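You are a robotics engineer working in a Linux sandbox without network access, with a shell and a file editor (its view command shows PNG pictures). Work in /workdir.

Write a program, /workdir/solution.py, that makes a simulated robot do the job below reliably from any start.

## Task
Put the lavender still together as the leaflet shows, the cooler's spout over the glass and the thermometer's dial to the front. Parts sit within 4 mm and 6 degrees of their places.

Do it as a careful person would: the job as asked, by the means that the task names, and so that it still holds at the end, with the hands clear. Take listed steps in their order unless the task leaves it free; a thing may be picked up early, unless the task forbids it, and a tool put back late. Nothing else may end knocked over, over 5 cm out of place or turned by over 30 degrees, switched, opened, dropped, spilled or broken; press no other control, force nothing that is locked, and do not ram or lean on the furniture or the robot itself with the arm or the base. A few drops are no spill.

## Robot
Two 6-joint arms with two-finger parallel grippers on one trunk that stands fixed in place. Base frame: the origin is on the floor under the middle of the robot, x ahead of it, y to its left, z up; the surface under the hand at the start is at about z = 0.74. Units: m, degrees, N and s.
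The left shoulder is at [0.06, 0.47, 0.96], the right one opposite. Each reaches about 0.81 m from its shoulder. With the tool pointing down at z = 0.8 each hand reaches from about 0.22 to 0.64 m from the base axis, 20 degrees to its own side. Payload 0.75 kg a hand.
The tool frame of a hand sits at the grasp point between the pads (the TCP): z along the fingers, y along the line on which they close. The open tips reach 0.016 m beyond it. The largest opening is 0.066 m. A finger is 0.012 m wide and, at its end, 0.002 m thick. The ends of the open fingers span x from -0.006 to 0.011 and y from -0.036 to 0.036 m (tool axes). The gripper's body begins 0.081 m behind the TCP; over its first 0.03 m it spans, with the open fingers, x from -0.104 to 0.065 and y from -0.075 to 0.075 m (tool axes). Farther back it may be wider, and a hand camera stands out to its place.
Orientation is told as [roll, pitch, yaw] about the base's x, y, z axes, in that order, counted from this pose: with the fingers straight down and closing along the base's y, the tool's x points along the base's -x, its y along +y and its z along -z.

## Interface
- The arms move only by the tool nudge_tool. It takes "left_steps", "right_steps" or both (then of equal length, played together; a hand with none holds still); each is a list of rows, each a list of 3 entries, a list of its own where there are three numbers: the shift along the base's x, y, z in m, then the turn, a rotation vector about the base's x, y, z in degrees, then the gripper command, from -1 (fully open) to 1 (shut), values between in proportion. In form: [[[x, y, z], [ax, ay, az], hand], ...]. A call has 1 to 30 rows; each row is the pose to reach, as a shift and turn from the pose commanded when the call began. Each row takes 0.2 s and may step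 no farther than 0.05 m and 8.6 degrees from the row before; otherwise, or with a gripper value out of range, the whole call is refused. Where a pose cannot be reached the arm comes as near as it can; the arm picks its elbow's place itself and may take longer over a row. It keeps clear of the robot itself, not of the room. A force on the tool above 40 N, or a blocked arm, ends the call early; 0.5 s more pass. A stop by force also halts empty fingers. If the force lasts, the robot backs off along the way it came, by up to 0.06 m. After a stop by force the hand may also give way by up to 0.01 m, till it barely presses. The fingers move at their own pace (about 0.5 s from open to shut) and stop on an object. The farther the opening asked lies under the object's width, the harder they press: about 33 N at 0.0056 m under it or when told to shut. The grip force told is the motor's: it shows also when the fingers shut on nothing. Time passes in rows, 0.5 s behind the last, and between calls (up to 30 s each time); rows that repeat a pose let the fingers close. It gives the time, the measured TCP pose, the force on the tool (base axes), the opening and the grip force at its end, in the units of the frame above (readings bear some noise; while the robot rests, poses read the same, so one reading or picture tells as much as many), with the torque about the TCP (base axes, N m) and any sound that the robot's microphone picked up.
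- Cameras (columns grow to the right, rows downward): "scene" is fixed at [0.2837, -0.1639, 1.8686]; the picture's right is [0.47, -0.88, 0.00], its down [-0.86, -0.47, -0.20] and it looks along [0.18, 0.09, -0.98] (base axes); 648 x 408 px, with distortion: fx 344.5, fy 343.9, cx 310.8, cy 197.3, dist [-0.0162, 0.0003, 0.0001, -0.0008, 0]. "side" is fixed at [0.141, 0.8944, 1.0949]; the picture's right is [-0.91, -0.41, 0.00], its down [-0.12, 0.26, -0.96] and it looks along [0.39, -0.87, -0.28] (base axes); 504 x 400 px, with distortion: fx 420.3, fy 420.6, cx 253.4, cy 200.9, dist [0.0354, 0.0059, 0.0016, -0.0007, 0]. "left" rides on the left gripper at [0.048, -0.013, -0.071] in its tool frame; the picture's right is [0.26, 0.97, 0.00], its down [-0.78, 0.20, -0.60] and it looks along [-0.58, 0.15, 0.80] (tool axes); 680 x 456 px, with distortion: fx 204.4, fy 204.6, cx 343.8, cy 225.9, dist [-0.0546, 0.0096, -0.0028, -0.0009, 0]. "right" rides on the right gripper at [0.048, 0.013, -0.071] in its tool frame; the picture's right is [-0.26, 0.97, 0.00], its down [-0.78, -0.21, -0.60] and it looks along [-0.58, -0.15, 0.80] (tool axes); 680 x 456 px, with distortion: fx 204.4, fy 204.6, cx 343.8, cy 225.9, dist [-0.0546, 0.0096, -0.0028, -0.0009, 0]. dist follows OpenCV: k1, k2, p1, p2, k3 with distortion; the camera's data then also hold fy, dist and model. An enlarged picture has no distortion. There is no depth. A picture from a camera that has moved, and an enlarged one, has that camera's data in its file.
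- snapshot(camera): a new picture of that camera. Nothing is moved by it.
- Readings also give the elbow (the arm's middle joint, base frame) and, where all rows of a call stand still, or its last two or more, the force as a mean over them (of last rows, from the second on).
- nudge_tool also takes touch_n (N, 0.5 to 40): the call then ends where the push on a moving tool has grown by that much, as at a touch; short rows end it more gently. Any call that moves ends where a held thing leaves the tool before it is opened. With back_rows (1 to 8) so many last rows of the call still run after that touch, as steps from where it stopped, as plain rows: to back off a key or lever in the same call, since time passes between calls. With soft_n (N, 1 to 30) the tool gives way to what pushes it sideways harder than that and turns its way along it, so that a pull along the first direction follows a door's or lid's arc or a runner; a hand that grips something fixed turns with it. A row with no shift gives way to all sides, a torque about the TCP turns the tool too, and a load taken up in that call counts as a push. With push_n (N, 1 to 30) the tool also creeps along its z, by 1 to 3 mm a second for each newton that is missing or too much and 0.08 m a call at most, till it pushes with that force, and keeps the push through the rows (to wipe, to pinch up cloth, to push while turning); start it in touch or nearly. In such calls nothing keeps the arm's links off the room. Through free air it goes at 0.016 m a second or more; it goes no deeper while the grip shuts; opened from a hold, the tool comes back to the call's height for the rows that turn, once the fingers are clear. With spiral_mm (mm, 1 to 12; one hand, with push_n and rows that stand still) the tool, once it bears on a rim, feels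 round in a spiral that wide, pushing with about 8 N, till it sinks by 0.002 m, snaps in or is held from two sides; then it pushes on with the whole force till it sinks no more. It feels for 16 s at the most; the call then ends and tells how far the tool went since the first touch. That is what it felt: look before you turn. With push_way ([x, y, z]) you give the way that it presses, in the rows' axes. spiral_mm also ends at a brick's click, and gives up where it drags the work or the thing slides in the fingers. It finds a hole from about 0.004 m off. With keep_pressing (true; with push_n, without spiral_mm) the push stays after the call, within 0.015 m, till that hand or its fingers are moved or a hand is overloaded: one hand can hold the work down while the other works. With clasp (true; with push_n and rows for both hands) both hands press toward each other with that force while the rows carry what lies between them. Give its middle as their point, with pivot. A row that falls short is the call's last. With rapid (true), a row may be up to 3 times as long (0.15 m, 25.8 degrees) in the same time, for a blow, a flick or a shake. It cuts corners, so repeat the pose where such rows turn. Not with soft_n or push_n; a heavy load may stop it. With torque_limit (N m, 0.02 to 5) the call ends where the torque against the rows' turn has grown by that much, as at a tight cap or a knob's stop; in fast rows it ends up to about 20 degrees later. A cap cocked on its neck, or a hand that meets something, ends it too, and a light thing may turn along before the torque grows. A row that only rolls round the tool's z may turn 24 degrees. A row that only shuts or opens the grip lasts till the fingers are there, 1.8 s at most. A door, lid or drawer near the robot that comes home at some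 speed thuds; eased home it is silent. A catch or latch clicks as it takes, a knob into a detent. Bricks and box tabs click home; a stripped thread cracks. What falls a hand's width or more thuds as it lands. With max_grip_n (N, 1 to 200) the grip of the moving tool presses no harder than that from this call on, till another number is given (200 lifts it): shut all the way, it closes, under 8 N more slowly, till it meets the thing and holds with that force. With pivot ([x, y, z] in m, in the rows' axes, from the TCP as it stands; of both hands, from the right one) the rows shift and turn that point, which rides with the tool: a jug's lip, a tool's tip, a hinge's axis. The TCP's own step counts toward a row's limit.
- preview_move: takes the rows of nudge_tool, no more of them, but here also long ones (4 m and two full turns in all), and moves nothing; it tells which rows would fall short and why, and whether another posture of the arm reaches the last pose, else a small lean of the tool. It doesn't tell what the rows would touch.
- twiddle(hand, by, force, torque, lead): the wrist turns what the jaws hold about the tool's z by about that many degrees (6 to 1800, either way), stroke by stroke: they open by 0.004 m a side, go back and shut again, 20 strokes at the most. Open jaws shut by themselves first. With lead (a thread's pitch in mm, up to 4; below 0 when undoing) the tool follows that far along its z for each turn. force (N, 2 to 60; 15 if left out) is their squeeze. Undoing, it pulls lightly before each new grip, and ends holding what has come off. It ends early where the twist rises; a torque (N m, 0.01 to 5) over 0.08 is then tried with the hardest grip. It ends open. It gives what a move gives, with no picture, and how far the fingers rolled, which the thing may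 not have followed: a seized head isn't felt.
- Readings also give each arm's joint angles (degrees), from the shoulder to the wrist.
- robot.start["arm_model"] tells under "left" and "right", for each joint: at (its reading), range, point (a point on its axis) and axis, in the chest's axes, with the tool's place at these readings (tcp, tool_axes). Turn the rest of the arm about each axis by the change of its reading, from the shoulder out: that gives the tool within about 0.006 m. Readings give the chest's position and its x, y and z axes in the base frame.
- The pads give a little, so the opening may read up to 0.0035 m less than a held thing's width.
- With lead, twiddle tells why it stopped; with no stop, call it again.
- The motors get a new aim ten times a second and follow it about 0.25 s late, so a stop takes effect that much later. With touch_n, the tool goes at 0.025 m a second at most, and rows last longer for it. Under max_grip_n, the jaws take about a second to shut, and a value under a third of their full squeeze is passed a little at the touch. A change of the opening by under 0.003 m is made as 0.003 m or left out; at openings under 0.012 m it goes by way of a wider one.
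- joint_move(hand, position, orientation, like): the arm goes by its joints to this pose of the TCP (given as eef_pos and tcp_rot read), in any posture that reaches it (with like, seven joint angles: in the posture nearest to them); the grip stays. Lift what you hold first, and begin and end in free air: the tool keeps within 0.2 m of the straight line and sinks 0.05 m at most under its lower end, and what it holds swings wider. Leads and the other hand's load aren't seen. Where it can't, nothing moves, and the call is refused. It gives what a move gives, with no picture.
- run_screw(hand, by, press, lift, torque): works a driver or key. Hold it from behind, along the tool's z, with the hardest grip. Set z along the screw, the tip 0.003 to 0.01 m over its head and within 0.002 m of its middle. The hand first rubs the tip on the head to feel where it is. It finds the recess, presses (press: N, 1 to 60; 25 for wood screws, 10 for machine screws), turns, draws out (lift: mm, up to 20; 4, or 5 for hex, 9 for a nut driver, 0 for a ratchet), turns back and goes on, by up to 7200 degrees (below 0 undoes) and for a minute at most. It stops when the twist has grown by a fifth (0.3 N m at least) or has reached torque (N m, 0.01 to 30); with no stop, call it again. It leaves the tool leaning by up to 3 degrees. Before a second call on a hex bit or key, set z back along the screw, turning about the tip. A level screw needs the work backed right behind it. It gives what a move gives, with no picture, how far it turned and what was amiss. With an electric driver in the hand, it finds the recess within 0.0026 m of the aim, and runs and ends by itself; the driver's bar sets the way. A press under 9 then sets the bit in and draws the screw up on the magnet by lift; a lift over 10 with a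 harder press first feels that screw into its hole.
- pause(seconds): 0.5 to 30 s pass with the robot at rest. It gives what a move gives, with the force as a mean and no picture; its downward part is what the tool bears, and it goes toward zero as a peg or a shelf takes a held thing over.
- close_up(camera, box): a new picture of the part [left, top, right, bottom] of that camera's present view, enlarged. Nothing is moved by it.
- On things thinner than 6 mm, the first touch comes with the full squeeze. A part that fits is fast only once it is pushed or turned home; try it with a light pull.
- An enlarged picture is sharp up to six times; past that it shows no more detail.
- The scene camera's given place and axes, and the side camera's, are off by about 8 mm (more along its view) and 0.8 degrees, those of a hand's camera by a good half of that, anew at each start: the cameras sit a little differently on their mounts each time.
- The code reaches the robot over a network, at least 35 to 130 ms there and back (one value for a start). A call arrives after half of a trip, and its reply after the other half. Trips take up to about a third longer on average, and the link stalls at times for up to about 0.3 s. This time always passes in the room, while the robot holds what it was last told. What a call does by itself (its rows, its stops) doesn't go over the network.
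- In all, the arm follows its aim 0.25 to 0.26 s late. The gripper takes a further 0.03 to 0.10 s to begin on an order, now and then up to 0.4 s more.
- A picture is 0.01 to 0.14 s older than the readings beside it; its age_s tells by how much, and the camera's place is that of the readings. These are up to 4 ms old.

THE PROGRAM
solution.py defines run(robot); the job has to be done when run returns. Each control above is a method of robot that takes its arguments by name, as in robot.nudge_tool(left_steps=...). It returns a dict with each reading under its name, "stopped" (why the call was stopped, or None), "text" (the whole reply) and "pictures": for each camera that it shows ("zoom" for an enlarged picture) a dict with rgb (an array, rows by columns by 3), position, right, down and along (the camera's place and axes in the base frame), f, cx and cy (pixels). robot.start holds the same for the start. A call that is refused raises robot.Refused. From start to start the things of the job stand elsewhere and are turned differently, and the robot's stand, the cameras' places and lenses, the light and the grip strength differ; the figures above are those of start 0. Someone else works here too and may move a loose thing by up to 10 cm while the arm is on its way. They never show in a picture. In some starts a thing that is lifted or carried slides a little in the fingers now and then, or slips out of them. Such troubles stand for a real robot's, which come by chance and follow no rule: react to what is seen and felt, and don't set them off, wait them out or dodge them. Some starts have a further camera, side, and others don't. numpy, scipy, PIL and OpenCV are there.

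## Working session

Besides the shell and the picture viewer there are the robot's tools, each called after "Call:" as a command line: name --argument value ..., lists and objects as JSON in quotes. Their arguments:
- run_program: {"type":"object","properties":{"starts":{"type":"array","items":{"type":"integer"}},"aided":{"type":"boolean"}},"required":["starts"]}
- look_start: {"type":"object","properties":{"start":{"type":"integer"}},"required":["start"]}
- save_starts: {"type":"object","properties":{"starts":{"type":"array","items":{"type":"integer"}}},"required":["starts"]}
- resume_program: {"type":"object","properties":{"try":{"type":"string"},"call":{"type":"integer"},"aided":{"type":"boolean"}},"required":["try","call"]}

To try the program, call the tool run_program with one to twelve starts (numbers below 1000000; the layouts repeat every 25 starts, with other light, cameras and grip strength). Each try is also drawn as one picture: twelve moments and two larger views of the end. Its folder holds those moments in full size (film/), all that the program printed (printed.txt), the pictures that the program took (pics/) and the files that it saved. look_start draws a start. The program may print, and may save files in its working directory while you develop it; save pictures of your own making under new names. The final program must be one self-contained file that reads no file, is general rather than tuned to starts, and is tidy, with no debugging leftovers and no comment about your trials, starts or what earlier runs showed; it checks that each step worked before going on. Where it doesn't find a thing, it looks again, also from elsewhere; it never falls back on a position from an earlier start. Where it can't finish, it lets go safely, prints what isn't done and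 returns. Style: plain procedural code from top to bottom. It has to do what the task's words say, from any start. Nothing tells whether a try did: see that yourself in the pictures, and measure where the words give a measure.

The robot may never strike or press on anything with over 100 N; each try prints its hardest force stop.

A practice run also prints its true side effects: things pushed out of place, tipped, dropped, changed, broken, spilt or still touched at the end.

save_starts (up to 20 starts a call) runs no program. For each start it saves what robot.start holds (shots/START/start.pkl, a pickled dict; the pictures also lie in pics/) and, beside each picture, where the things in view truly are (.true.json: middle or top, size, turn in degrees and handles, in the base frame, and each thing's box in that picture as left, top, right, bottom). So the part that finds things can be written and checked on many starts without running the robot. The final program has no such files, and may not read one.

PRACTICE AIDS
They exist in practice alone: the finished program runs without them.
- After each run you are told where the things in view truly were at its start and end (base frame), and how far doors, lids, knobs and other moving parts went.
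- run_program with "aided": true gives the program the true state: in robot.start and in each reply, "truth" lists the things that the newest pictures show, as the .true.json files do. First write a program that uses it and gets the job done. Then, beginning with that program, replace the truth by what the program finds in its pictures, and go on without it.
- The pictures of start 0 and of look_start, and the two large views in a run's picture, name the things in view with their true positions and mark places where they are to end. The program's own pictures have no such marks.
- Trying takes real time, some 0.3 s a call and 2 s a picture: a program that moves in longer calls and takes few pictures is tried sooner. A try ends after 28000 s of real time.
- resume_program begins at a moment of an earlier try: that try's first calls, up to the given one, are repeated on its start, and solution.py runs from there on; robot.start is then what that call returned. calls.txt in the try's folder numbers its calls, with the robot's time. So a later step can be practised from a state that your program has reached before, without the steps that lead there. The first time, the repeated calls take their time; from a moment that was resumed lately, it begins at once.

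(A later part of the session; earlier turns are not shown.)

```bash
cd /workdir && sed -n 1,420p solution.py
```

```text
from collections import namedtuple
from itertools import product

import cv2
import numpy as np
from scipy.spatial import ConvexHull, cKDTree
from scipy.spatial.transform import Rotation

MM = 0.001
DEG = np.pi / 180
TABLE = 0.74


# ---------------------------------------------------------------- geometry

def turn(vector):
    return Rotation.from_rotvec(vector).as_matrix()


def turn_of(matrix):
    return Rotation.from_matrix(matrix).as_rotvec()


def about(axis, angle):
    """Rotation matrices about the axis "x", "y" or "z"."""
    k = "xyz".index(axis)
    i, j = (k + 1) % 3, (k + 2) % 3
    axes = np.zeros(np.shape(angle) + (3, 3))
    axes[..., k, k] = 1
    axes[..., i, i] = axes[..., j, j] = np.cos(angle)
    axes[..., j, i], axes[..., i, j] = np.sin(angle), -np.sin(angle)
    return axes


def frame(position=(0, 0, 0), axes=np.eye(3)):
    pose = np.zeros(np.broadcast_shapes(np.shape(position)[:-1], np.shape(axes)[:-2]) + (4, 4))
    pose[..., :3, :3], pose[..., :3, 3], pose[..., 3, 3] = axes, position, 1
    return pose


def inverse(pose):
    axes = np.swapaxes(pose[..., :3, :3], -1, -2)
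    return frame(-(axes @ pose[..., :3, 3:])[..., 0], axes)


def apply(pose, points):
    origin = pose[..., None, :3, 3] if pose.ndim > 2 else pose[:3, 3]
    return np.asarray(points) @ np.swapaxes(pose[..., :3, :3], -1, -2) + origin


def unit(vectors):
    return vectors / np.maximum(np.linalg.norm(vectors, axis=-1, keepdims=True), 1e-12)


def wrap(angle, period=2 * np.pi):
    return (angle + period / 2) % period - period / 2


def yaw_of(pose):
    return np.arctan2(pose[..., 1, 0] - pose[..., 0, 1], pose[..., 0, 0] + pose[..., 1, 1])


def moved(pose, change):
    """The pose after a shift and turn in its own axes."""
    return pose @ frame(change[:3], turn(change[3:]))


def twist_about(pose):
    """Takes a shift and turn in a frame's own axes to a shift and turn about the base origin."""
    twist = np.zeros((6, 6))
    twist[:3, :3] = twist[3:, 3:] = pose[:3, :3]
    twist[:3, 3:] = np.cross(pose[:3, 3], pose[:3, :3].T).T
    return twist

# ---------------------------------------------------------------- the parts (mm, each standing on z = 0)

PAINTS = ["copper", "brass", "wood", "oak", "black", "steel", "lavender", "glass", "blue", "white", "marble", "other"]


def hoop(inner, outer, low, high):
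    return [(inner, low), (outer, low), (outer, high), (inner, high), (inner, low)]


def bead(radius, z, thick):
    return [(radius + thick * np.cos(a), z + thick * np.sin(a)) for a in np.arange(9) * np.pi / 4]


def slab(paint, x0, x1, y0, y1, height, bevel):
    rings = [[(x0 + d, y0 + d, z), (x1 - d, y0 + d, z), (x1 - d, y1 - d, z), (x0 + d, y1 - d, z)]
             for d, z in ((bevel, 0), (0, bevel), (0, height - bevel), (bevel, height))]
    return "skin", paint, rings + [[np.mean(rings[-1], 0)] * 4]


SHAPES = {
    "board": [slab("wood", -82, 82, -154.5, 154.5, 15.6, 1.2)]
    + [("round", "brass", [(r - 4.3, 19.6), (r, 21.7), (r - 2.3, 21.8), (r - 4.3, 19.6)], (x, y, 0))
       for r, x, y in [(52, 18, 85), (30, 18, 85), (33, 18, -85), (27, -44, -85)]],
    "rest": [slab("wood", -25.6, 25.6, -194.5, 59.5, 11.7, 0.8),
             ("round", "wood", [(0, 12), (16, 12), (16, 100), (0, 100)]),
             ("round", "wood", [(0, 12), (16, 12), (16, 26), (0, 26)], (0, -170, 0)),
             ("round", "wood", [(0, 12), (11, 12), (11, 40), (0, 40)], (0, 46, 0))],
    "burner": [("round", "brass", [(0, 0), (23, 0), (24.7, 1.7), (24.8, 22), (24, 24), (8.9, 30), (8.9, 36), (0, 36)]),
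               ("round", "white", [(0, 36), (3.9, 36), (3.9, 41), (2.9, 42), (0, 42)])],
    "glass": [("round", "glass", [(0, 0), (21.8, 0), (22, 49.5), (0, 49.5)]), ("round", "blue", bead(21.2, 50.7, 1.2))],
    "stove": [("round", "black", hoop(43.4, 47, 0, 9.8)), ("round", "black", hoop(43.4, 47, 40, 57.8))]
    + [("box", "black", [(43.7, -4.8, 9), (46.5, 4.8, 40.2)], angle) for angle in range(30, 360, 60)],
    "pedestal": [("round", "oak", [(0, 0), (26.5, 0), (28, 1.6), (28, 15.8), (21, 24), (21, 41.8), (28, 50), (28, 72.8),
                                   (26, 75), (0, 75)])],
    "pot": [("round", "copper", [(0, 0), (37.5, 0), (41, 2.6), (41, 5.2), (47.4, 7.3), (52.7, 16), (56, 29), (53, 46.3),
                                 (49.6, 52.5), (41.9, 62.8), (27.8, 70), (28, 86.8), (27.9, 87.7), (27.2, 88),
                                 (26.6, 87.4), (25.7, 68), (0, 68)])]
    + [("tube", "brass", [(-14, s * 52, 46), (-12.2, s * 66, 54), (-7.4, s * 69, 55.8), (7.4, s * 69, 55.8),
                          (12.2, s * 66, 54), (14, s * 52, 46)], 2.4) for s in (-1, 1)],
    "bucket": [("round", "copper", [(0, 0), (36, 0), (36.3, 3.5), (39.8, 5.5), (43.8, 82), (44.9, 83.7), (43.4, 85),
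                                    (42.6, 83.2), (38, 10), (0, 10)]),
               ("round", "brass", bead(41.3, 30, 0.9)),
               ("tube", "brass", [(-39.8, 0, 17.8), (-57.7, 0, 16.3), (-61.6, 0, 13), (-62, 0, 4)], 3.4)],
    "column": [("round", "copper", [(20, 0), (22.6, 0), (23.8, 2.1), (24.4, 6.8), (27.8, 7.6), (27.8, 47), (28.8, 49),
                                    (27.4, 50), (26.7, 49.6), (25.7, 10), (20, 10), (20, 0)]),
               ("round", "brass", bead(28, 20.2, 0.8))],
    "coil": [("round", "copper", hoop(20.2, 26.9, 0, 5.3)),
             ("tube", "copper", [(23.5 * np.sin(a), -23.5 * np.cos(a), 8.2 + 1.649 * a)
                                 for a in np.arange(81) * np.pi / 8] + [(11, -15.1, 65), (0, 0, 78)], 3.6),
             ("round", "copper", [(0, 80), (3.5, 80), (8.4, 88)]),
             ("round", "brass", [(0, 88), (11.2, 88), (11.2, 105.1), (9.5, 105.1), (8.2, 103), (8, 92), (0, 92)])],
    "sieve": [("round", "steel", [(0, 0), (23.5, 0), (23.5, 28), (0, 28)]),
              ("round", "lavender", [(0, 28), (22, 28), (20, 30), (0, 31)]),
              ("round", "brass", [(0, 30), (3, 30), (3, 47.5), (5.9, 47.6), (5.9, 60.5), (4.9, 61.6), (0, 61.8)])],
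    "dome": [("round", "copper", [(0, 0), (22.6, 0), (23.8, 2.1), (24.4, 6.6), (27.8, 7.6), (28.6, 12.6), (38, 22),
                                  (41.8, 34), (37.3, 48.2), (25.3, 58.8), (10.8, 69), (11, 85.7), (9.6, 85.7), (9, 72),
                                  (0, 72)]),
             ("round", "brass", bead(11, 85.1, 0.8))],
    "pipe": [("round", "copper", [(0, 103), (8.9, 103), (8.9, 133.8), (0, 133.8)]),
             ("round", "brass", [(0, 100.3), (10.8, 100.3), (10.8, 103), (0, 103)]),
             ("round", "brass", [(0, 26.5), (10.8, 26.5), (10.8, 29.2), (0, 29.2)], (0, -170, 0)),
             ("tube", "copper", [(0, 0, 118.4), (0, -66, 137.2), (0, -78, 137.3), (0, -88.5, 134.2), (0, -151.7, 107.3),
                                 (0, -163, 96.4), (0, -169.7, 80.8), (0, -170, 29)], 5.9)],
    "dial": [("disc", "brass", [(0, -6), (15.1, -6), (15.9, -5.1), (15.9, 5.1), (15.1, 6), (0, 6)], (0, 0, 60.8)),
             ("disc", "white", [(0, -6.4), (14, -6.4), (14, -6), (0, -6)], (0, 0, 60.8)),
             ("round", "brass", [(0, 40.3), (5.9, 40.3), (5.9, 45.8), (0, 45.8)]),
             ("round", "steel", [(0, 20), (2, 20), (2, 40.3), (0, 40.3)])],
}

# What the parts weigh (N).
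WEIGHTS = {"burner": 0.9, "glass": 0.6, "stove": 0.6, "pedestal": 0.6, "pot": 1.6, "bucket": 1.1, "column": 0.6,
           "coil": 1.0, "sieve": 0.4, "dome": 0.8, "pipe": 0.6, "dial": 0.3, "rest": 1.4}

# A finger's cross sections from the hand to the tip: z, x from, x to, y from, y to (tool axes, hand shut).
FINGER = [(-75, -16.4, 20.8, 6.8, 25.1), (-58.7, -16.2, 20.9, 6.9, 25.2), (-54.4, -23.5, 27.6, 6.5, 24.9),
          (-48.3, -22.8, 29.2, 5.8, 24.3), (-44.4, -21.6, 27.7, 5.6, 24.9), (-38.9, -19.3, 21.2, 4.9, 24.3),
          (15.9, 0.4, 10.0, -0.4, 1.2)]


def finger_shape(side):
    rings = [[(x0, y0, z), (x1, y0, z), (x1, y1, z), (x0, y1, z)] for z, x0, x1, y0, y1 in FINGER]
    rings = np.array(rings + [[np.mean(rings[-1], 0)] * 4])
    return [("skin", "black", rings if side > 0 else rings[:, ::-1] * (1, -1, 1))]


def rings_of(piece):
    """The cross sections (in mm) whose skin is this piece of a shape."""
    kind, points = piece[0], np.array(piece[2], float)
    if kind == "box":
        (x0, y0, z0), (x1, y1, z1) = points
        corners = np.array([(x0, y0), (x1, y0), (x1, y1), (x0, y1)])
        middle = np.tile(corners.mean(0), (4, 1))
        rings = np.array([np.c_[xy, np.full(4, z)] for xy, z in
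                          ((middle, z0), (corners, z0), (corners, z1), (middle, z1))])
        return rings @ about("z", piece[3] * DEG).T if len(piece) > 3 else rings
    if kind == "skin":
        return points
    if kind == "tube":
        steps = unit(np.diff(points, axis=0))
        ways = unit(np.r_[steps[:1], steps[1:] + steps[:-1], steps[-1:]])
        angles = np.arange(12)[:, None] * np.pi / 6
        side, rings = np.array([0.6, 0.64, 0.48]), []
        for point, way in zip(points, ways):
            side = unit(side - way * (side @ way))
            rings.append(point + piece[3] * (np.cos(angles) * side + np.sin(angles) * np.cross(way, side)))
        return np.array([np.tile(points[0], (12, 1))] + rings + [np.tile(points[-1], (12, 1))])
    count = 32 if points[:, 0].max() > 13 else 20
    angles = np.arange(count) * 2 * np.pi / count
    rings = np.stack([points[:, :1] * np.cos(angles), points[:, :1] * np.sin(angles),
                      np.repeat(points[:, 1:], count, 1)], -1)
    if kind == "disc":
        rings = rings @ about("y", np.pi / 2).T
    return rings + (piece[3] if len(piece) > 3 else 0)


def build_mesh(pieces):
    points, faces, paints, edges = [], [], [], []
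    point_count = face_count = 0
    for piece in pieces:
        rings = rings_of(piece) * MM
        k, n = rings.shape[:2]
        v = point_count + np.arange(k * n).reshape(k, n)
        w = np.roll(v, -1, 1)
        f = face_count + np.arange((k - 1) * n).reshape(k - 1, n)
        points.append(rings.reshape(-1, 3))
        faces.append(np.stack([v[:-1], w[:-1], w[1:], v[1:]], -1).reshape(-1, 4))
        paints.append(np.full(f.size, PAINTS.index(piece[1])))
        edges.append(np.stack([v[:-1], v[1:], np.roll(f, 1, 1), f], -1).reshape(-1, 4))
        edges.append(np.stack([v[1:-1], w[1:-1], f[:-1], f[1:]], -1).reshape(-1, 4))
        if np.allclose(rings[0], rings[-1]):
            edges.append(np.stack([v[0], w[0], f[-1], f[0]], -1))
        point_count += v.size
        face_count += f.size
    points, faces = np.concatenate(points), np.concatenate(faces)
    quads = points[faces]
    normals = np.cross(quads[:, 2] - quads[:, 0], quads[:, 3] - quads[:, 1])
    centres, edges = quads.mean(1), np.concatenate(edges)
    convex = ((centres[edges[:, 3]] - points[edges[:, :2]].mean(1)) * normals[edges[:, 2]]).sum(1) < 0
    return {"points": points, "faces": faces, "paints": np.concatenate(paints), "edges": edges[convex],
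            "normals": unit(normals), "centres": centres, "areas": np.linalg.norm(normals, axis=1) / 2}


def surface_points(mesh, spacing=0.004):
    """Points spread evenly over a mesh."""
    random = np.random.default_rng(0)
    count = int(8 * mesh["areas"].sum() / spacing ** 2)
    quads = mesh["points"][random.choice(mesh["faces"], count, p=mesh["areas"] / mesh["areas"].sum())]
    u, v = random.random((2, count, 1))
    points = (quads[:, 0] * (1 - u) + quads[:, 1] * u) * (1 - v) + (quads[:, 3] * (1 - u) + quads[:, 2] * u) * v
    points = np.r_[mesh["points"], points]
    return points[np.unique(np.floor(points / spacing), axis=0, return_index=True)[1]]


# ---------------------------------------------------------------- pictures

def camera_pose(picture):
    axes = np.array([picture["right"], picture["down"], picture["along"]], float).T
    return frame(picture["position"], turn(turn_of(axes)))


def project(picture, points):
    """Pixels of points given in the camera's axes."""
    depth = np.maximum(points[..., 2], 0.004)
    x, y = points[..., 0] / depth, points[..., 1] / depth
    if picture.get("dist") is not None:
        k1, k2, p1, p2, k3 = picture["dist"]
        r2 = np.minimum(x * x + y * y, 9)
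        scale = 1 + r2 * (k1 + r2 * (k2 + r2 * k3))
        x, y = (x * scale + 2 * p1 * x * y + p2 * (r2 + 2 * x * x),
                y * scale + 2 * p2 * x * y + p1 * (r2 + 2 * y * y))
    return np.stack([x * picture["f"] + picture["cx"], y * picture.get("fy", picture["f"]) + picture["cy"]], -1)


def inside(picture, pixels, margin=0):
    height, width = picture["rgb"].shape[:2]
    return ((pixels > margin) & (pixels < np.array([width, height]) - 1 - margin)).all(-1)


def cast(bodies, rays):
    """Depth, paint and body of the first face that each ray (z = 1) meets; bodies are in camera axes."""
    depth, paint, owner = np.full(len(rays), np.inf), np.full(len(rays), -1), np.full(len(rays), -1)
    for number, (mesh, points, normals, front) in enumerate(bodies):
        quads = points[mesh["faces"][front]]
        ahead = quads[..., 2] > 0.002
        flat = quads[..., :2] / np.maximum(quads[..., 2:], 1e-6)
        low, high = flat.min(1), flat.max(1)
        low[~ahead.any(1)] = np.inf
        near = np.flatnonzero(((rays[:, :2] >= low.min(0, initial=np.inf))
                               & (rays[:, :2] <= high.max(0, initial=-np.inf))).all(1))
        x, y = rays[near, :1], rays[near, 1:2]
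        ray, face = np.nonzero((x >= low[:, 0]) & (x <= high[:, 0]) & (y >= low[:, 1]) & (y <= high[:, 1]))
        ray = near[ray]
        sides = np.cross(quads, np.roll(quads, -1, 1))
        hit = (np.einsum("ijk,ik->ij", sides[face], rays[ray]) <= 1e-14).all(1)
        ray, face = ray[hit], face[hit]
        normal = normals[front][face]
        reach = (normal * quads[face, 0]).sum(1) / np.minimum((normal * rays[ray]).sum(1), -1e-9)
        order = np.argsort(-reach)
        order = order[(reach[order] < depth[ray[order]]) & (reach[order] > 0.002)]
        depth[ray[order]], owner[ray[order]] = reach[order], number
        paint[ray[order]] = mesh["paints"][front][face[order]]
    return depth, paint, owner


def seen_from(camera, mesh, pose):
    local = inverse(camera) @ pose
    normals = mesh["normals"] @ local[:3, :3].T
    front = (normals * apply(local, mesh["centres"])).sum(1) < -1e-9
    return mesh, apply(local, mesh["points"]), normals, front


def outline(picture, camera, scene, wanted, spacing, margin=4):
    """Points along the visible outlines of the wanted things; scene maps names to (mesh, pose)."""
    names = list(scene)
    bodies = [seen_from(camera, *scene[name]) for name in names]
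    found = []
    for name in wanted:
        mesh, points, _, front = bodies[names.index(name)]
        edges = mesh["edges"][front[mesh["edges"][:, 2]] != front[mesh["edges"][:, 3]]]
        a, b = points[edges[:, 0]], points[edges[:, 1]]
        length = np.linalg.norm(project(picture, a) - project(picture, b), axis=1)
        length = np.cumsum(np.minimum(length, 2500) * (np.maximum(a[:, 2], b[:, 2]) > 0.01))
        if not len(length):
            continue
        marks = np.arange(spacing / 2, length[-1], spacing)
        index = np.searchsorted(length, marks)
        part = ((length[index] - marks) / np.diff(length, prepend=0)[index])[:, None]
        edges, a, b = edges[index], a[index], b[index]
        point = a + part * (b - a)
        face = np.where(front[edges[:, 2]], edges[:, 2], edges[:, 3])
        outward = unit(np.cross(b - a, point))
        outward *= np.sign((outward * (point - points[mesh["faces"][face]].mean(1))).sum(1))[:, None]
        keep = (point[:, 2] > 0.012) & inside(picture, project(picture, point), margin)
        found.append([array[keep] for array in (point, unit(b - a), outward, mesh["paints"][face],
                                                np.full(len(point), names.index(name)))])
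    if not found:
        return None
    point, along, outward, paint, body = (np.concatenate(column) for column in zip(*found))
    pixel = project(picture, point)
    tangent = unit(project(picture, point + 1e-5 * along) - pixel)
    normal = np.c_[tangent[:, 1], -tangent[:, 0]]
    scale = ((project(picture, point + 1e-5 * outward) - pixel) * normal).sum(1) / 1e-5
    normal, scale = normal * np.sign(scale)[:, None], np.maximum(np.abs(scale), 1.0)
    beside = point + outward * (0.5 / scale)[:, None]
    depth, behind, _ = cast(bodies, beside / beside[:, 2:])
    keep = depth > point[:, 2] - 0.001 - 2 / scale
    lines = {"point": apply(camera, point), "push": (outward * scale[:, None]) @ camera[:3, :3].T, "pixel": pixel,
             "normal": normal, "scale": scale, "paint": paint, "behind": behind, "name": np.array(names)[body]}
    return {key: value[keep] for key, value in lines.items()} if keep.any() else None


# ---------------------------------------------------------------- matching outlines to a picture

# Clusters of each paint's colours: share, then mean and spread of log(R/G), log(G/B) and log(G).
COLOURS = {
    "copper": [(0.32, 0.53, 0.75, 4.54, 0.06, 0.17, 0.26), (0.3, 0.6, 1.08, 4.27, 0.07, 0.21, 0.24),
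               (0.13, 0.89, 1.21, 3.8, 0.16, 0.25, 0.3), (0.17, 0.38, 0.35, 4.93, 0.1, 0.14, 0.3),
               (0.08, 1.17, 0.75, 3.19, 0.2, 0.25, 0.3)],
    "brass": [(0.38, 0.23, 1.13, 4.74, 0.05, 0.25, 0.28), (0.34, 0.26, 1.54, 4.51, 0.05, 0.21, 0.25),
              (0.24, 0.17, 0.6, 5.1, 0.06, 0.2, 0.28), (0.04, 0.48, 1.28, 3.81, 0.11, 0.27, 0.35)],
    "wood": [(0.52, 0.41, 0.69, 4.27, 0.04, 0.14, 0.25), (0.38, 0.44, 0.96, 4.0, 0.04, 0.16, 0.28),
             (0.1, 0.33, 0.37, 4.49, 0.06, 0.12, 0.26)],
    "oak": [(0.58, 0.25, 0.5, 4.9, 0.04, 0.1, 0.25), (0.42, 0.3, 0.82, 4.47, 0.04, 0.19, 0.27)],
    "black": [(0.69, 0.08, 0.15, 3.04, 0.13, 0.18, 0.38), (0.31, 0.02, 0.01, 3.7, 0.08, 0.09, 0.5)],
    "steel": [(1, 0, 0, 4.9, 0.035, 0.04, 0.3)],
    "lavender": [(0.58, 0.18, -0.52, 4.23, 0.06, 0.15, 0.3), (0.42, 0.28, -0.76, 3.74, 0.08, 0.12, 0.3)],
    "glass": [(0.75, -0.15, -0.04, 4.82, 0.07, 0.05, 0.3), (0.25, -0.32, -0.1, 4.81, 0.08, 0.05, 0.3)],
    "blue": [(1, -0.4, -0.4, 4.6, 0.2, 0.2, 0.4)],
    "white": [(1, 0.01, 0.01, 5.3, 0.04, 0.04, 0.25)],
    "marble": [(1, 0, 0, 5.2, 0.035, 0.04, 0.32)],
    "other": [(0.8, 0, 0.1, 4.6, 0.5, 0.5, 0.8), (0.2, -0.86, 0.29, 4.54, 0.32, 0.09, 0.3)],
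}


def colour_features(rgb):
    logs = np.log(rgb + 10.0)
    return np.stack([logs[..., 0] - logs[..., 1], logs[..., 1] - logs[..., 2], logs[..., 1]], -1)


def colour_table(cast_of_light):
    """How likely each of 64^3 colours is for each paint; the last row is for an unknown background."""
    levels = np.arange(2, 256, 4, dtype=np.float32)
    rgb = np.stack(np.meshgrid(levels, levels, levels, indexing="ij"), -1).reshape(-1, 3)
    clipped = np.clip((rgb.min(1, keepdims=True) - 225) / 25, 0, 1)
    features = colour_features(rgb) - np.r_[cast_of_light, 0] * (1 - clipped)
    table = np.full((len(PAINTS) + 1, len(rgb)), 1e-4, np.float32)
    for row, paint in zip(table, PAINTS):
        for share, *numbers in COLOURS[paint]:
            mean, spread = np.reshape(numbers, (2, 3))
            row += share / spread.prod() * (1 + (((features - mean) / spread) ** 2).sum(1) / 12) ** -7.5
    table[-1] = sum(share * table[PAINTS.index(paint)] for paint, share in
                    (("marble", 0.5), ("other", 0.4), ("black", 0.1)))
    return table


def colour_cast(picture):
    """The tint of the grey and white surfaces in a picture."""
    rgb = cv2.blur(picture["rgb"], (5, 5))[::3, ::3].reshape(-1, 3)
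    features = colour_features(rgb[(rgb.max(1) < 245) & (rgb.min(1) > 90)])[:, :2]
    tint = np.zeros(2)
    for width in (0.25, 0.15, 0.08, 0.05):
        near = features[np.linalg.norm(features - tint, axis=1) < width]
        tint = np.median(near, 0) if len(near) > 50 else tint
    return tint


def colour_index(rgb):
    rgb = np.clip(rgb, 0, 255).astype(np.int32) >> 2
    return rgb[..., 0] << 12 | rgb[..., 1] << 6 | rgb[..., 2]


def prepare(picture, table):
    smooth = cv2.GaussianBlur(picture["rgb"].astype(np.float32), (0, 0), 0.7)
    return dict(picture, smooth=smooth, table=table, maps={})


def paint_map(picture, paint, blur):
    """For each pixel, the chance that it shows this paint rather than another or the background."""
    if (paint, blur) not in picture["maps"]:
        colours = picture["table"][:, colour_index(picture["smooth"])]
        rivals = colours[-1] + 0.25 * (colours[:PAINTS.index("white")].sum(0) - colours[paint]).clip(0)
        picture["maps"][paint, blur] = cv2.GaussianBlur(colours[paint] / (colours[paint] + rivals), (0, 0), blur)
    return picture["maps"][paint, blur]


def contrast(picture, lines, places, blur):
    """How much more of its paint an outline has inside than outside at each trial (places: points x trials x 2)."""
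    places, scores = places.astype(np.float32), 0
    for paint in np.unique(lines["paint"]):
        rows = lines["paint"] == paint
        step = ((1 + blur) * lines["normal"][rows, None]).astype(np.float32)
        within, beyond = (cv2.remap(paint_map(picture, paint, blur), places[rows] + side * step, None,
                                    cv2.INTER_LINEAR, borderMode=cv2.BORDER_REPLICATE) for side in (-1, 1))
        scores += (within - beyond).sum(0)
    return scores / len(places)


def telling_points(lines, count):
    """An even sample of the outline points that have another paint behind them."""
    pick = np.flatnonzero(lines["paint"] != lines["behind"])
    return pick[np.unique(np.linspace(0, len(pick) - 1, count).astype(int))] if len(pick) else pick


def edge_choices(picture, lines, reach):
    """The three likeliest edges across each outline point: their offsets in pixels and their weights."""
    steps = np.arange(-reach - 3, reach + 4, dtype=float)
```

```bash
cd /workdir && sed -n 421,900p solution.py
```

```text
    tangent = lines["normal"][:, None, ::-1] * (1, -1)
    places = lines["pixel"][:, None] + steps[:, None] * lines["normal"][:, None]
    colours = sum(cv2.remap(picture["smooth"], (places + shift * tangent).astype(np.float32), None,
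                            cv2.INTER_LINEAR, borderMode=cv2.BORDER_REPLICATE) for shift in (-1.5, 0, 1.5)) / 3
    change = colours[:, 2:] - colours[:, :-2]
    grey = change.mean(-1, keepdims=True)
    strength = np.sqrt(grey[..., 0] ** 2 + 2.5 * ((change - grey) ** 2).sum(-1))
    index = colour_index(colours)
    table = picture["table"]
    own = table[lines["paint"][:, None], index]
    other = table[lines["behind"][:, None], index]
    stray = 0.1 * table[PAINTS.index("black")][index] * (lines["behind"] >= 0)[:, None]
    total = own + other + stray + 0.01
    own, other = 0.03 + own / total, 0.03 + (other + stray) / total
    fit = np.maximum(own[:, 1:-5], own[:, :-6]) * np.maximum(other[:, 5:-1], other[:, 6:])
    before, middle, after = strength[:, 1:-3], strength[:, 2:-2], strength[:, 3:-1]
    peak = (middle >= before) & (middle > after) & inside(picture, places[:, 3:-3], 2)
    weight = peak * fit * middle ** 2 / (middle ** 2 + 18.0 ** 2)
    offset = steps[3:-3] + 0.5 * (before - after) / np.minimum(before + after - 2 * middle, -1e-6)
    best = np.argsort(-weight * np.exp(-0.5 * (steps[3:-3] / reach) ** 2), axis=1)[:, :3]
    return np.take_along_axis(offset, best, 1).clip(-reach, reach), np.take_along_axis(weight, best, 1)


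def assign(offsets, weights, expected, width):
    """For each point, the edge offset that it most likely belongs to, and how far that is to be trusted."""
    chance = weights * np.exp(-0.5 * ((offsets - expected[:, None]) / width[:, None]) ** 2)
    total = chance.sum(1)
    return (chance * offsets).sum(1) / np.maximum(total, 1e-30), total / (total + 0.12)


def wrenches(lines):
    """How many pixels each point moves outward per unit of a shift and of a turn about the base origin."""
    return np.c_[lines["push"], np.cross(lines["point"], lines["push"])]


def flow_of(picture, lines, changes):
    """A sample of the outline points, each with its way through the picture per unit of each change."""
    pick, camera = telling_points(lines, 250), lines["camera"]
    twists = (lines["twists"] @ changes)[lines["body"][pick]]
    lines = {key: lines[key][pick] for key in ("point", "normal", "paint", "pixel")}
    shifts = twists[:, :3] + np.cross(twists[:, 3:], lines["point"][:, :, None], axis=1)
    local = apply(inverse(camera), lines["point"])[:, None] + 1e-3 * shifts.transpose(0, 2, 1) @ camera[:3, :3]
    return dict(lines, flow=(project(picture, local) - lines["pixel"][:, None]) / 1e-3)


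def rough_match(views, changes):
    """Searches for the mix of these changes (each one standard deviation) that best fits the pictures' colours."""
    views = [(picture, flow_of(picture, lines, changes)) for picture, lines in views
             if len(telling_points(lines, 250)) >= 8]
    count, random = changes.shape[1], np.random.default_rng(0)
    elite, root = np.zeros((1, count)), np.eye(count) * 1.3
    for stage, tries in enumerate((2500, 800, 600, 500, 400) if views else ()):
        trials = elite[random.integers(len(elite), size=tries)] + random.standard_normal((tries, count)) @ root
        trials[:len(elite)] = elite
        costs = 0.0025 * (trials ** 2).sum(1)
        for picture, lines in views:
            size = np.sqrt((lines["flow"] ** 2).sum((1, 2)).mean())
            blur = float(np.clip(np.round(size * 0.25 / 1.7 ** stage), 1, 6))
            costs -= contrast(picture, lines, lines["pixel"][:, None] + trials @ lines["flow"], blur) / len(views)
        elite = trials[np.argsort(costs)[:25]]
        values, axes = np.linalg.eigh(np.cov(elite.T).reshape(count, count) * 0.5 + root.T @ root * 0.03)
        root = (axes * np.sqrt(values)).T
    return elite[0]


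# ---------------------------------------------------------------- the arms

HANDS = ("left", "right")
SHOULDER = {"left": np.array([0.06, 0.47, 0.96]), "right": np.array([0.06, -0.47, 0.96])}
COUNTING = {"left": np.array([-1, 1, 1, -1, 1, -1]), "right": np.ones(6)}
UPPER_ARM, FOREARM, WRIST = np.array([0.06, 0, 0.3]), 0.3, 0.1997
POINTING_DOWN = np.diag([-1.0, 1.0, -1.0])
LOWEST = np.array([-100, -60, 24, -170, 12, -170]) * DEG
HIGHEST = np.array([100, 70, 160, 170, 120, 170]) * DEG
SAG = np.array([0, 2.0, 1.3, 2.3, 1.3, 0]) * DEG
SAG_PER_NEWTON = np.array([0, 0.4, 0.3, 1.0, 1.0, 1.0]) * DEG
STICKING = np.array([0.14, 0.09, 0.42, 0.14, 0.2, 0.11]) * DEG
STICKING_WITH_LEVER = np.array([0, 1.25, 0, 0, 0, 0]) * DEG


def other_hand(hand):
    return "right" if hand == "left" else "left"


def aimed(azimuth, tilt):
    """Axes of a tool that closes level and is raised by tilt from straight down toward azimuth."""
    return about("z", azimuth) @ about("y", -tilt) @ POINTING_DOWN


def linkage(hand, joints):
    """The tool's pose, and each joint's axis and a point on it."""
    q1, q2, q3, q4, q5, q6 = np.moveaxis(joints, -1, 0)
    swing = about("z", q1)
    forearm = swing @ about("y", q2 + q3)
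    rolled = forearm @ about("z", q4)
    tool = rolled @ about("y", q5) @ about("z", q6)
    elbow = SHOULDER[hand] + swing @ about("y", q2) @ UPPER_ARM
    wrist = elbow + FOREARM * forearm[..., 2]
    shoulder = np.broadcast_to(SHOULDER[hand], elbow.shape)
    axes = np.stack([swing[..., 2], swing[..., 1], swing[..., 1], forearm[..., 2], rolled[..., 1], tool[..., 2]], -2)
    points = np.stack([shoulder, shoulder, elbow, wrist, wrist, wrist], -2)
    return frame(wrist + WRIST * tool[..., 2], tool), axes, points


def joints_for(hand, pose):
    wrist = pose[..., :3, 3] - WRIST * pose[..., :3, 2] - SHOULDER[hand]
    span, upper = np.linalg.norm(wrist, axis=-1), np.linalg.norm(UPPER_ARM)
    q1 = np.arctan2(wrist[..., 1], wrist[..., 0])
    lean = np.arccos(wrist[..., 2] / span)
    q2 = lean - np.arccos(np.clip((upper ** 2 + span ** 2 - FOREARM ** 2) / (2 * upper * span), -1, 1))
    q2 = q2 - np.arctan2(UPPER_ARM[0], UPPER_ARM[2])
    pitch = lean + np.arccos(np.clip((FOREARM ** 2 + span ** 2 - upper ** 2) / (2 * FOREARM * span), -1, 1))
    rest = about("y", -pitch) @ about("z", -q1) @ pose[..., :3, :3]
    return np.stack([q1, q2, pitch - q2, np.arctan2(rest[..., 1, 2], rest[..., 0, 2]),
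                     np.arccos(np.clip(rest[..., 2, 2], -1, 1)), np.arctan2(rest[..., 2, 1], -rest[..., 2, 0])], -1)


def give_of(hand, joints, load):
    """How far each joint sags below its command, and how far friction lets it stay from there."""
    tool, axes, points = linkage(hand, joints)
    lever = (np.cross(tool[..., None, :3, 3] - points, (0, 0, -1)) * axes).sum(-1)
    return (SAG + load * SAG_PER_NEWTON) * lever, STICKING + STICKING_WITH_LEVER * np.abs(lever)


# Balls (x, y, z, radius in mm, tool axes) that fill the right gripper's body and one of its shut fingers.
BODY_BALLS = np.array([(x, y, -92, 16) for x in (-7, 7) for y in range(-62, 63, 31)]
                      + [(x, y, z, 24) for x in (-90, -55, -20, -2) for y in (-6, 6) for z in (-127,)]
                      + [(52, 13, -85, 17), (30, 8, -92, 11), (0, 0, -160, 35), (0, 0, -200, 38)], float)
FINGER_BALLS = np.array([(x, y, z, r) for xs, y, z, r in [
    ((2.5, 7.5), 1.5, 13, 3), ((0, 8), 3, 5, 3.5), ((-3, 9), 5, -5, 5), ((-5, 11), 8, -17, 6.5),
    ((-8, 11), 12, -30, 8.5), ((-12, 17), 15, -46, 11), ((-6, 10), 16, -65, 12)] for x in xs], float)


def hand_balls(hand, width):
    """Balls in tool axes that fill a gripper, the fingers' first."""
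    finger = FINGER_BALLS * MM + (0, width / 2, 0, 0)
    return np.r_[finger, finger * (1, -1, 1, 1), BODY_BALLS * MM * (1, 1 if hand == "right" else -1, 1, 1)]


def arm_balls(hand, joints):
    """Balls in the base frame that fill the upper arm and the forearm."""
    shoulder, elbow, wrist = (linkage(hand, joints)[2][..., k, None, :] for k in (0, 2, 3))
    parts = np.linspace(0, 1, 7)[:, None]
    centres = np.concatenate([shoulder + parts * (elbow - shoulder), elbow + parts * (wrist - elbow)], -2)
    radii = np.r_[np.full(7, 0.065), np.linspace(0.05, 0.035, 7)]
    return np.concatenate([centres, np.broadcast_to(radii[:, None], centres.shape[:-1] + (1,))], -1)


# ---------------------------------------------------------------- what is believed about the room

MESHES = {name: build_mesh(pieces) for name, pieces in SHAPES.items()}
FINGER_MESHES = {side: build_mesh(finger_shape(side)) for side in (-1, 1)}
CLOUDS = {name: surface_points(mesh) for name, mesh in MESHES.items()}
ROUND = ("burner", "glass", "pedestal", "column", "sieve", "dome")
MOUNTS = {"left": frame((0.048, -0.013, -0.0705), turn(np.array([-31.17, -24.0, 72.44]) * DEG)),
          "right": frame((0.048, 0.013, -0.0705), turn(np.array([-25.71, -33.37, 100.8]) * DEG))}
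LINKS = ("base", "joints", "flange", "tool", "camera")
BLOCKS = [f"{hand} {link}" for hand in HANDS for link in LINKS] + ["scene camera"] + list(SHAPES)
SLOT = {block: slice(6 * k, 6 * k + 6) for k, block in enumerate(BLOCKS)}
UNKNOWNS = 6 * len(BLOCKS)


def spread(shift, angle):
    """Six standard deviations from millimetres and degrees."""
    return np.r_[np.broadcast_to(shift, 3) * MM, np.broadcast_to(angle, 3) * DEG]


SHAKE = spread(0.5, 0.09)


def first_belief(scene_picture):
    """Each frame's pose in its parent's, and one covariance of all their errors."""
    belief = {"value": {}, "parent": {}, "cov": np.zeros((UNKNOWNS, UNKNOWNS)), "joints": {}, "width": {}}
    for hand in HANDS:
        parent = None
        for link, value, deviation in zip(LINKS, (
                frame(SHOULDER[hand]), np.zeros(6), frame((-0.0006, 0, -0.0018)), frame(), MOUNTS[hand]), (
                spread((4, 4, 2), (0.25, 0.3, 0.7)), np.array([0.05, 0.6, 0.6, 2.3, 2.3, 0.05]) * DEG,
                spread((0.8, 0.8, 1.1), (0.25, 0.25, 2.6)), SHAKE, spread((3, 3, 6), 0.45))):
            belief = with_frame(belief, f"{hand} {link}", value, deviation, parent)
            parent = f"{hand} {link}"
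    return with_frame(belief, "scene camera", camera_pose(scene_picture), spread((8, 8, 16), 0.8))


def with_frame(belief, block, value, deviation, parent=None):
    """The belief with all that it held about this frame replaced."""
    cov = belief["cov"].copy()
    cov[SLOT[block]] = cov[:, SLOT[block]] = 0
    cov[SLOT[block], SLOT[block]] = np.diag(deviation ** 2)
    return dict(belief, cov=cov, value={**belief["value"], block: value}, parent={**belief["parent"], block: parent})


def without(belief, *names):
    return dict(belief, value={block: value for block, value in belief["value"].items() if block not in names})


def middle_of(name, pose):
    return apply(pose, (CLOUDS[name].min(0) + CLOUDS[name].max(0)) / 2)


def centre_of(name, pose):
    """The centre of a thing's skin."""
    return apply(pose, np.average(MESHES[name]["centres"], 0, MESHES[name]["areas"]))


def things_in(belief):
    return [name for name in SHAPES if name in belief["value"]]


def traced(belief, block):
    """A frame's pose in the base frame, and its twist about the base origin per unit of each unknown."""
    if block is None:
        return np.eye(4), np.zeros((6, UNKNOWNS))
    pose, twists = traced(belief, belief["parent"][block])
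    hand, _, link = block.partition(" ")
    if link == "joints":
        base = pose @ frame(-SHOULDER[hand])
        tool, axes, points = linkage(hand, belief["joints"][hand] + belief["value"][block])
        axes = axes @ base[:3, :3].T
        twists[:, SLOT[block]] = np.c_[np.cross(apply(base, points), axes), axes].T
        return base @ tool, twists
    pose = pose @ belief["value"][block]
    twists[:, SLOT[block]] = twist_about(pose)
    return pose, twists


def pose_of(belief, block):
    return traced(belief, block)[0]


def tool_at(belief, hand, joints):
    """The tool's true poses at these joint readings."""
    base, offsets, flange, shake = (belief["value"][f"{hand} {link}"] for link in LINKS[:4])
    return base @ frame(-SHOULDER[hand]) @ linkage(hand, joints + offsets)[0] @ flange @ shake


def joints_to_reach(belief, hand, poses):
    """The joint readings at which the tool truly has these poses."""
    base, offsets, flange, shake = (belief["value"][f"{hand} {link}"] for link in LINKS[:4])
    return joints_for(hand, frame(SHOULDER[hand]) @ inverse(base) @ poses @ inverse(flange @ shake)) - offsets


def corrected(belief, change):
    return dict(belief, value={
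        block: value + change[SLOT[block]] if value.ndim == 1 else moved(value, change[SLOT[block]])
        for block, value in belief["value"].items()})


def loosened(belief, block, deviation, pivot=None):
    """The belief after a frame may have shifted and turned by this much, in the axes of the pivot's pose."""
    lever = np.eye(6) if pivot is None else twist_about(inverse(pose_of(belief, block)) @ pivot)
    noise = lever * deviation
    if block in ROUND:
        noise[5] = 0
    cov = belief["cov"].copy()
    cov[SLOT[block], SLOT[block]] += noise @ noise.T
    return dict(belief, cov=cov)


def fastened(belief, name, parent):
    """The belief that this thing from now on moves with that frame."""
    (pose, twists), (carrier, carrier_twists) = traced(belief, name), traced(belief, parent)
    mixing = np.eye(UNKNOWNS)
    mixing[SLOT[name]] = twist_about(inverse(pose)) @ (twists - carrier_twists)
    return dict(belief, cov=mixing @ belief["cov"] @ mixing.T, parent={**belief["parent"], name: parent},
                value={**belief["value"], name: inverse(carrier) @ pose})


def after_move(belief, hand, joints, width):
    """The belief with an arm's new readings; the play in its joints is forgotten as it moves."""
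    way = np.abs(joints - belief["joints"].get(hand, joints)).max()
    belief = dict(belief, joints={**belief["joints"], hand: joints}, width={**belief["width"], hand: width})
    if way < 0.05 * DEG:
        return belief
    block, kept = hand + " tool", 0.95 * np.exp(-way / (15 * DEG))
    shake, cov = belief["value"][block], belief["cov"].copy()
    cov[SLOT[block]] *= kept
    cov[:, SLOT[block]] *= kept
    cov[SLOT[block], SLOT[block]] += np.diag(SHAKE ** 2 * (1 - kept ** 2))
    shake = frame(kept * shake[:3, 3], turn(kept * turn_of(shake[:3, :3])))
    return dict(belief, cov=cov, value={**belief["value"], block: shake})


# ---------------------------------------------------------------- learning from a picture

def hidden_by_arms(belief, camera_name, origin, points):
    balls = []
    for hand in HANDS:
        if hand != camera_name:
            body = hand_balls(hand, 0)[2 * len(FINGER_BALLS):]
            balls += [arm_balls(hand, belief["joints"][hand]),
                      np.c_[apply(pose_of(belief, hand + " tool"), body[:, :3]), body[:, 3]]]
    balls = np.concatenate(balls)
    centres, rays = balls[:, :3] - origin, points - origin
    along = np.clip(unit(rays) @ centres.T, 0, np.linalg.norm(rays, axis=1)[:, None])
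    return ((centres ** 2).sum(1) - 2 * along * (unit(rays) @ centres.T) + along ** 2 < balls[:, 3] ** 2).any(1)


def expected_lines(belief, picture, names, spacing=5.0):
    """The outline points expected in a picture, each with its twist against the camera per unknown."""
    camera, camera_twists = traced(belief, picture["camera"] + " camera")
    scene, twists = {}, {}
    for name in things_in(belief):
        pose, twists[name] = traced(belief, name)
        scene[name] = MESHES[name], pose
    for hand in HANDS:
        tool, tool_twists = traced(belief, hand + " tool")
        for side, mesh in FINGER_MESHES.items():
            finger = f"{hand} finger {side}"
            scene[finger] = mesh, tool @ frame((0, side * (belief["width"][hand] / 2 - 0.0003), 0))
            twists[finger] = tool_twists
    lines = outline(picture, camera, scene, names, spacing)
    if lines is None:
        return None
    keep = ~hidden_by_arms(belief, picture["camera"], camera[:3, 3], lines["point"])
    lines = {key: value[keep] for key, value in lines.items()}
    lines["body"] = np.array([names.index(name) for name in lines["name"]], int)
    return dict(lines, camera=camera, twists=np.array([twists[name] - camera_twists for name in names])) \
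        if keep.sum() > 5 else None


def root_of(cov):
    values, axes = np.linalg.eigh(cov)
    return axes[:, values > 1e-14] * np.sqrt(values[values > 1e-14])


def slopes_of(lines, root):
    """How many pixels each outline point moves outward per standard deviation of each unknown."""
    slopes, forces = np.zeros((len(lines["body"]), root.shape[1])), wrenches(lines)
    for body, twists in enumerate(lines["twists"]):
        slopes[lines["body"] == body] = forces[lines["body"] == body] @ (twists @ root)
    return slopes


def views_of(belief, pictures, names):
    """The pictures that should show any of the named outlines, each with these."""
    views = [(picture, expected_lines(belief, picture, names)) for picture in pictures]
    return [(picture, lines) for picture, lines in views if lines is not None]


def evidence(picture, lines, root, slack):
    """For each outline point: its slopes, the edges near it, how wide to look, its share, and what it tells of."""
    slopes = slopes_of(lines, root)
    blur = np.hypot(0.8, 0.35 * MM * lines["scale"])
    width = np.hypot(blur, slack * np.clip(1.5 * np.linalg.norm(slopes, axis=1), 1, 4.5))
    offsets, weights = edge_choices(picture, lines, int(np.clip(2.2 * width.max(), 4, 12)))
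    share = np.minimum(1, 50 / np.bincount(lines["body"])[lines["body"]])
    return slopes, offsets, weights, width, share, np.where(lines["paint"] != lines["behind"], lines["name"], "")


def fitted(belief, pictures, names):
    """The belief after the named outlines are laid on the pictures' edges; also each one's size and fit."""
    views = views_of(belief, pictures, names)
    if not views:
        return belief, {}
    root = root_of(belief["cov"])
    state = np.zeros(root.shape[1])
    slopes = [slopes_of(lines, root) for _, lines in views]
    doubt = max(np.median(np.linalg.norm(rows, axis=1)) for rows in slopes)
    if doubt > 2.5:
        main = np.linalg.eigh(sum(rows.T @ rows / (rows ** 2).sum() for rows in slopes))[1]
        main = main[:, ::-1][:, :4 + 2 * len(views)]
        state = main @ rough_match(views, root @ main)
    for slack in (1, 0.5, 0.2, 0) if doubt > 2.5 else (1, 0.4, 0):
        if state.any():
            views = views_of(corrected(belief, root @ state), pictures, names)
            if not views:
                return belief, {}
        columns = zip(*(evidence(picture, lines, root, slack) for picture, lines in views))
        slopes, offsets, weights, width, share, telling = map(np.concatenate, columns)
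        step = np.zeros(len(state))
        for _ in range(3):
            aims, trust = assign(offsets, weights, slopes @ step, width)
            weighted = slopes.T * (trust * share / width ** 2)
            information = np.eye(len(state)) + weighted @ slopes
            step = np.linalg.solve(information, weighted @ aims - state)
        state = state + step
    belief = dict(corrected(belief, root @ state), cov=root @ np.linalg.solve(information, root.T))
    shown = {name: telling == name for name in names if name in telling}
    return belief, {name: (rows.sum(), np.average(trust[rows], weights=share[rows])) for name, rows in shown.items()}


def fit_of(fits, names, few=2):
    """How well the named things fit a picture, taken together; few outline points count for little."""
    counts, qualities = np.array([fits.get(name, (0, 0)) for name in names]).T
    return counts @ qualities / (counts.sum() + few)


# ---------------------------------------------------------------- finding things

WORK_AREA = np.array([(0.2, -0.68), (0.88, 0.68)])
BOARD_HEIGHT = 0.016
ALIKE_TURNS = {"pot": 2, "stove": 6}


def best_places(belief, picture, name, attitudes, area):
    """Poses in an area at which this thing, resting in one of these attitudes, best fits the picture's colours."""
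    camera, mesh = pose_of(belief, picture["camera"] + " camera"), MESHES[name]
    cell = np.clip(0.15 * (camera[2, 3] - TABLE), 0.08, 0.16)
    steps = np.arange(-cell / 2, cell / 2, 0.006)
    shifts = np.stack(np.meshgrid(steps, steps, 0), -1).reshape(-1, 3)
    main_paint = np.bincount(mesh["paints"], mesh["areas"] * (mesh["paints"] != PAINTS.index("steel"))).argmax()
    found = []
    for x in np.arange(area[0, 0] + cell / 2, area[1, 0], cell):
        for y in np.arange(area[0, 1] + cell / 2, area[1, 1], cell):
            local = apply(inverse(camera), shifts * 1.5 + (x, y, TABLE + 0.03))
            pixels = project(picture, local)[local[:, 2] > 0.05]
            columns, rows = pixels[inside(picture, pixels)].astype(int).T
            if paint_map(picture, main_paint, 2.0)[rows, columns].max(initial=0) < 0.3:
                continue
            for attitude in attitudes:
                pose = frame((x, y, TABLE)) @ attitude
                lines = outline(picture, camera, {name: (mesh, pose)}, [name], 3.0, -150)
                if lines is None or len(telling_points(lines, 80)) < 8:
                    continue
                lines = {key: value[telling_points(lines, 80)] for key, value in lines.items()}
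                places = project(picture, apply(inverse(camera), lines["point"])[:, None] + shifts @ camera[:3, :3])
                blur = float(np.clip(np.round(0.003 * np.median(lines["scale"])), 1, 6))
                scores = contrast(picture, lines, places, blur)
                for _ in range(2):
                    best = scores.argmax()
                    found.append((scores[best], frame(shifts[best]) @ pose))
                    scores[np.linalg.norm(shifts - shifts[best], axis=1) < 0.03] = -1
    return [(score, pose) for score, pose in sorted(found, key=lambda entry: -entry[0]) if score > 0.08]


def on_ground(belief, picture, name, pose):
    """The pose of a thing that was taken to be on the table, raised along the line of sight if it is over the board."""
    if "board" not in belief["value"] or name == "rest":
        return pose
    ray = pose_of(belief, picture["camera"] + " camera")[:3, 3] - pose[:3, 3]
    corner = CLOUDS["board"].max(0)
    raised = frame(ray / ray[2] * BOARD_HEIGHT) @ pose
    return raised if (np.abs(middle_of(name, inverse(pose_of(belief, "board")) @ raised)) < corner)[:2].all() else pose


def overlaps(belief, name, pose):
    """Whether a thing at this pose would stand in another."""
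    points = apply(pose, CLOUDS[name])
    for other in things_in(belief):
        local = apply(inverse(pose_of(belief, other)), points)
        low, high = CLOUDS[other].min(0), CLOUDS[other].max(0)
        if other != name and ((local > low) & (local < high - (0, 0, 0.007))).all(1).mean() > 0.3:
            return True
    return False


def with_sighting(belief, picture, name, pose):
    """The belief with a thing added where this camera sees it, so as wrongly placed as the camera is."""
    belief = with_frame(belief, name, pose, np.zeros(6))
    level = pose[2, 2] > 0.999 and pose[2, 3] < TABLE + 0.001
    slack = spread((5, 5, 0.1), (0.05, 0.05, 4)) if level else spread((5, 5, 2), (4, 4, 8))
    belief = loosened(belief, name, slack, frame(middle_of(name, pose)))
    camera, twists = traced(belief, picture["camera"] + " camera")
    ray, drift = pose[:3, 3] - camera[:3, 3], twists[:3] + np.cross(twists[3:].T, pose[:3, 3]).T
    mixing = np.eye(UNKNOWNS)
    mixing[SLOT[name]] += np.r_[pose[:3, :3].T @ (drift - np.outer(ray / ray[2], drift[2])),
                                np.outer(pose[2, :3], twists[5]) * (name not in ROUND)]
    return dict(belief, cov=mixing @ belief["cov"] @ mixing.T)


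def turns_of(name):
    return np.arange(0, 360 / ALIKE_TURNS.get(name, 1), 6) * DEG


def best_turned(belief, picture, name):
    """The belief with a nearly round thing turned about its axis to where its small features fit best."""
    best, best_belief = -np.inf, belief
    for angle in turns_of(name):
        trial = with_turn(belief, name, angle)
        lines = expected_lines(trial, picture, [name], 2.5)
        if lines is None:
            continue
        width = np.hypot(1, 1.2 * MM * lines["scale"])
        trust = assign(*edge_choices(picture, lines, 6), np.zeros(len(width)), width)[1]
        if (trust - 0.3).sum() > best:
            best, best_belief = (trust - 0.3).sum(), trial
    return best_belief
```

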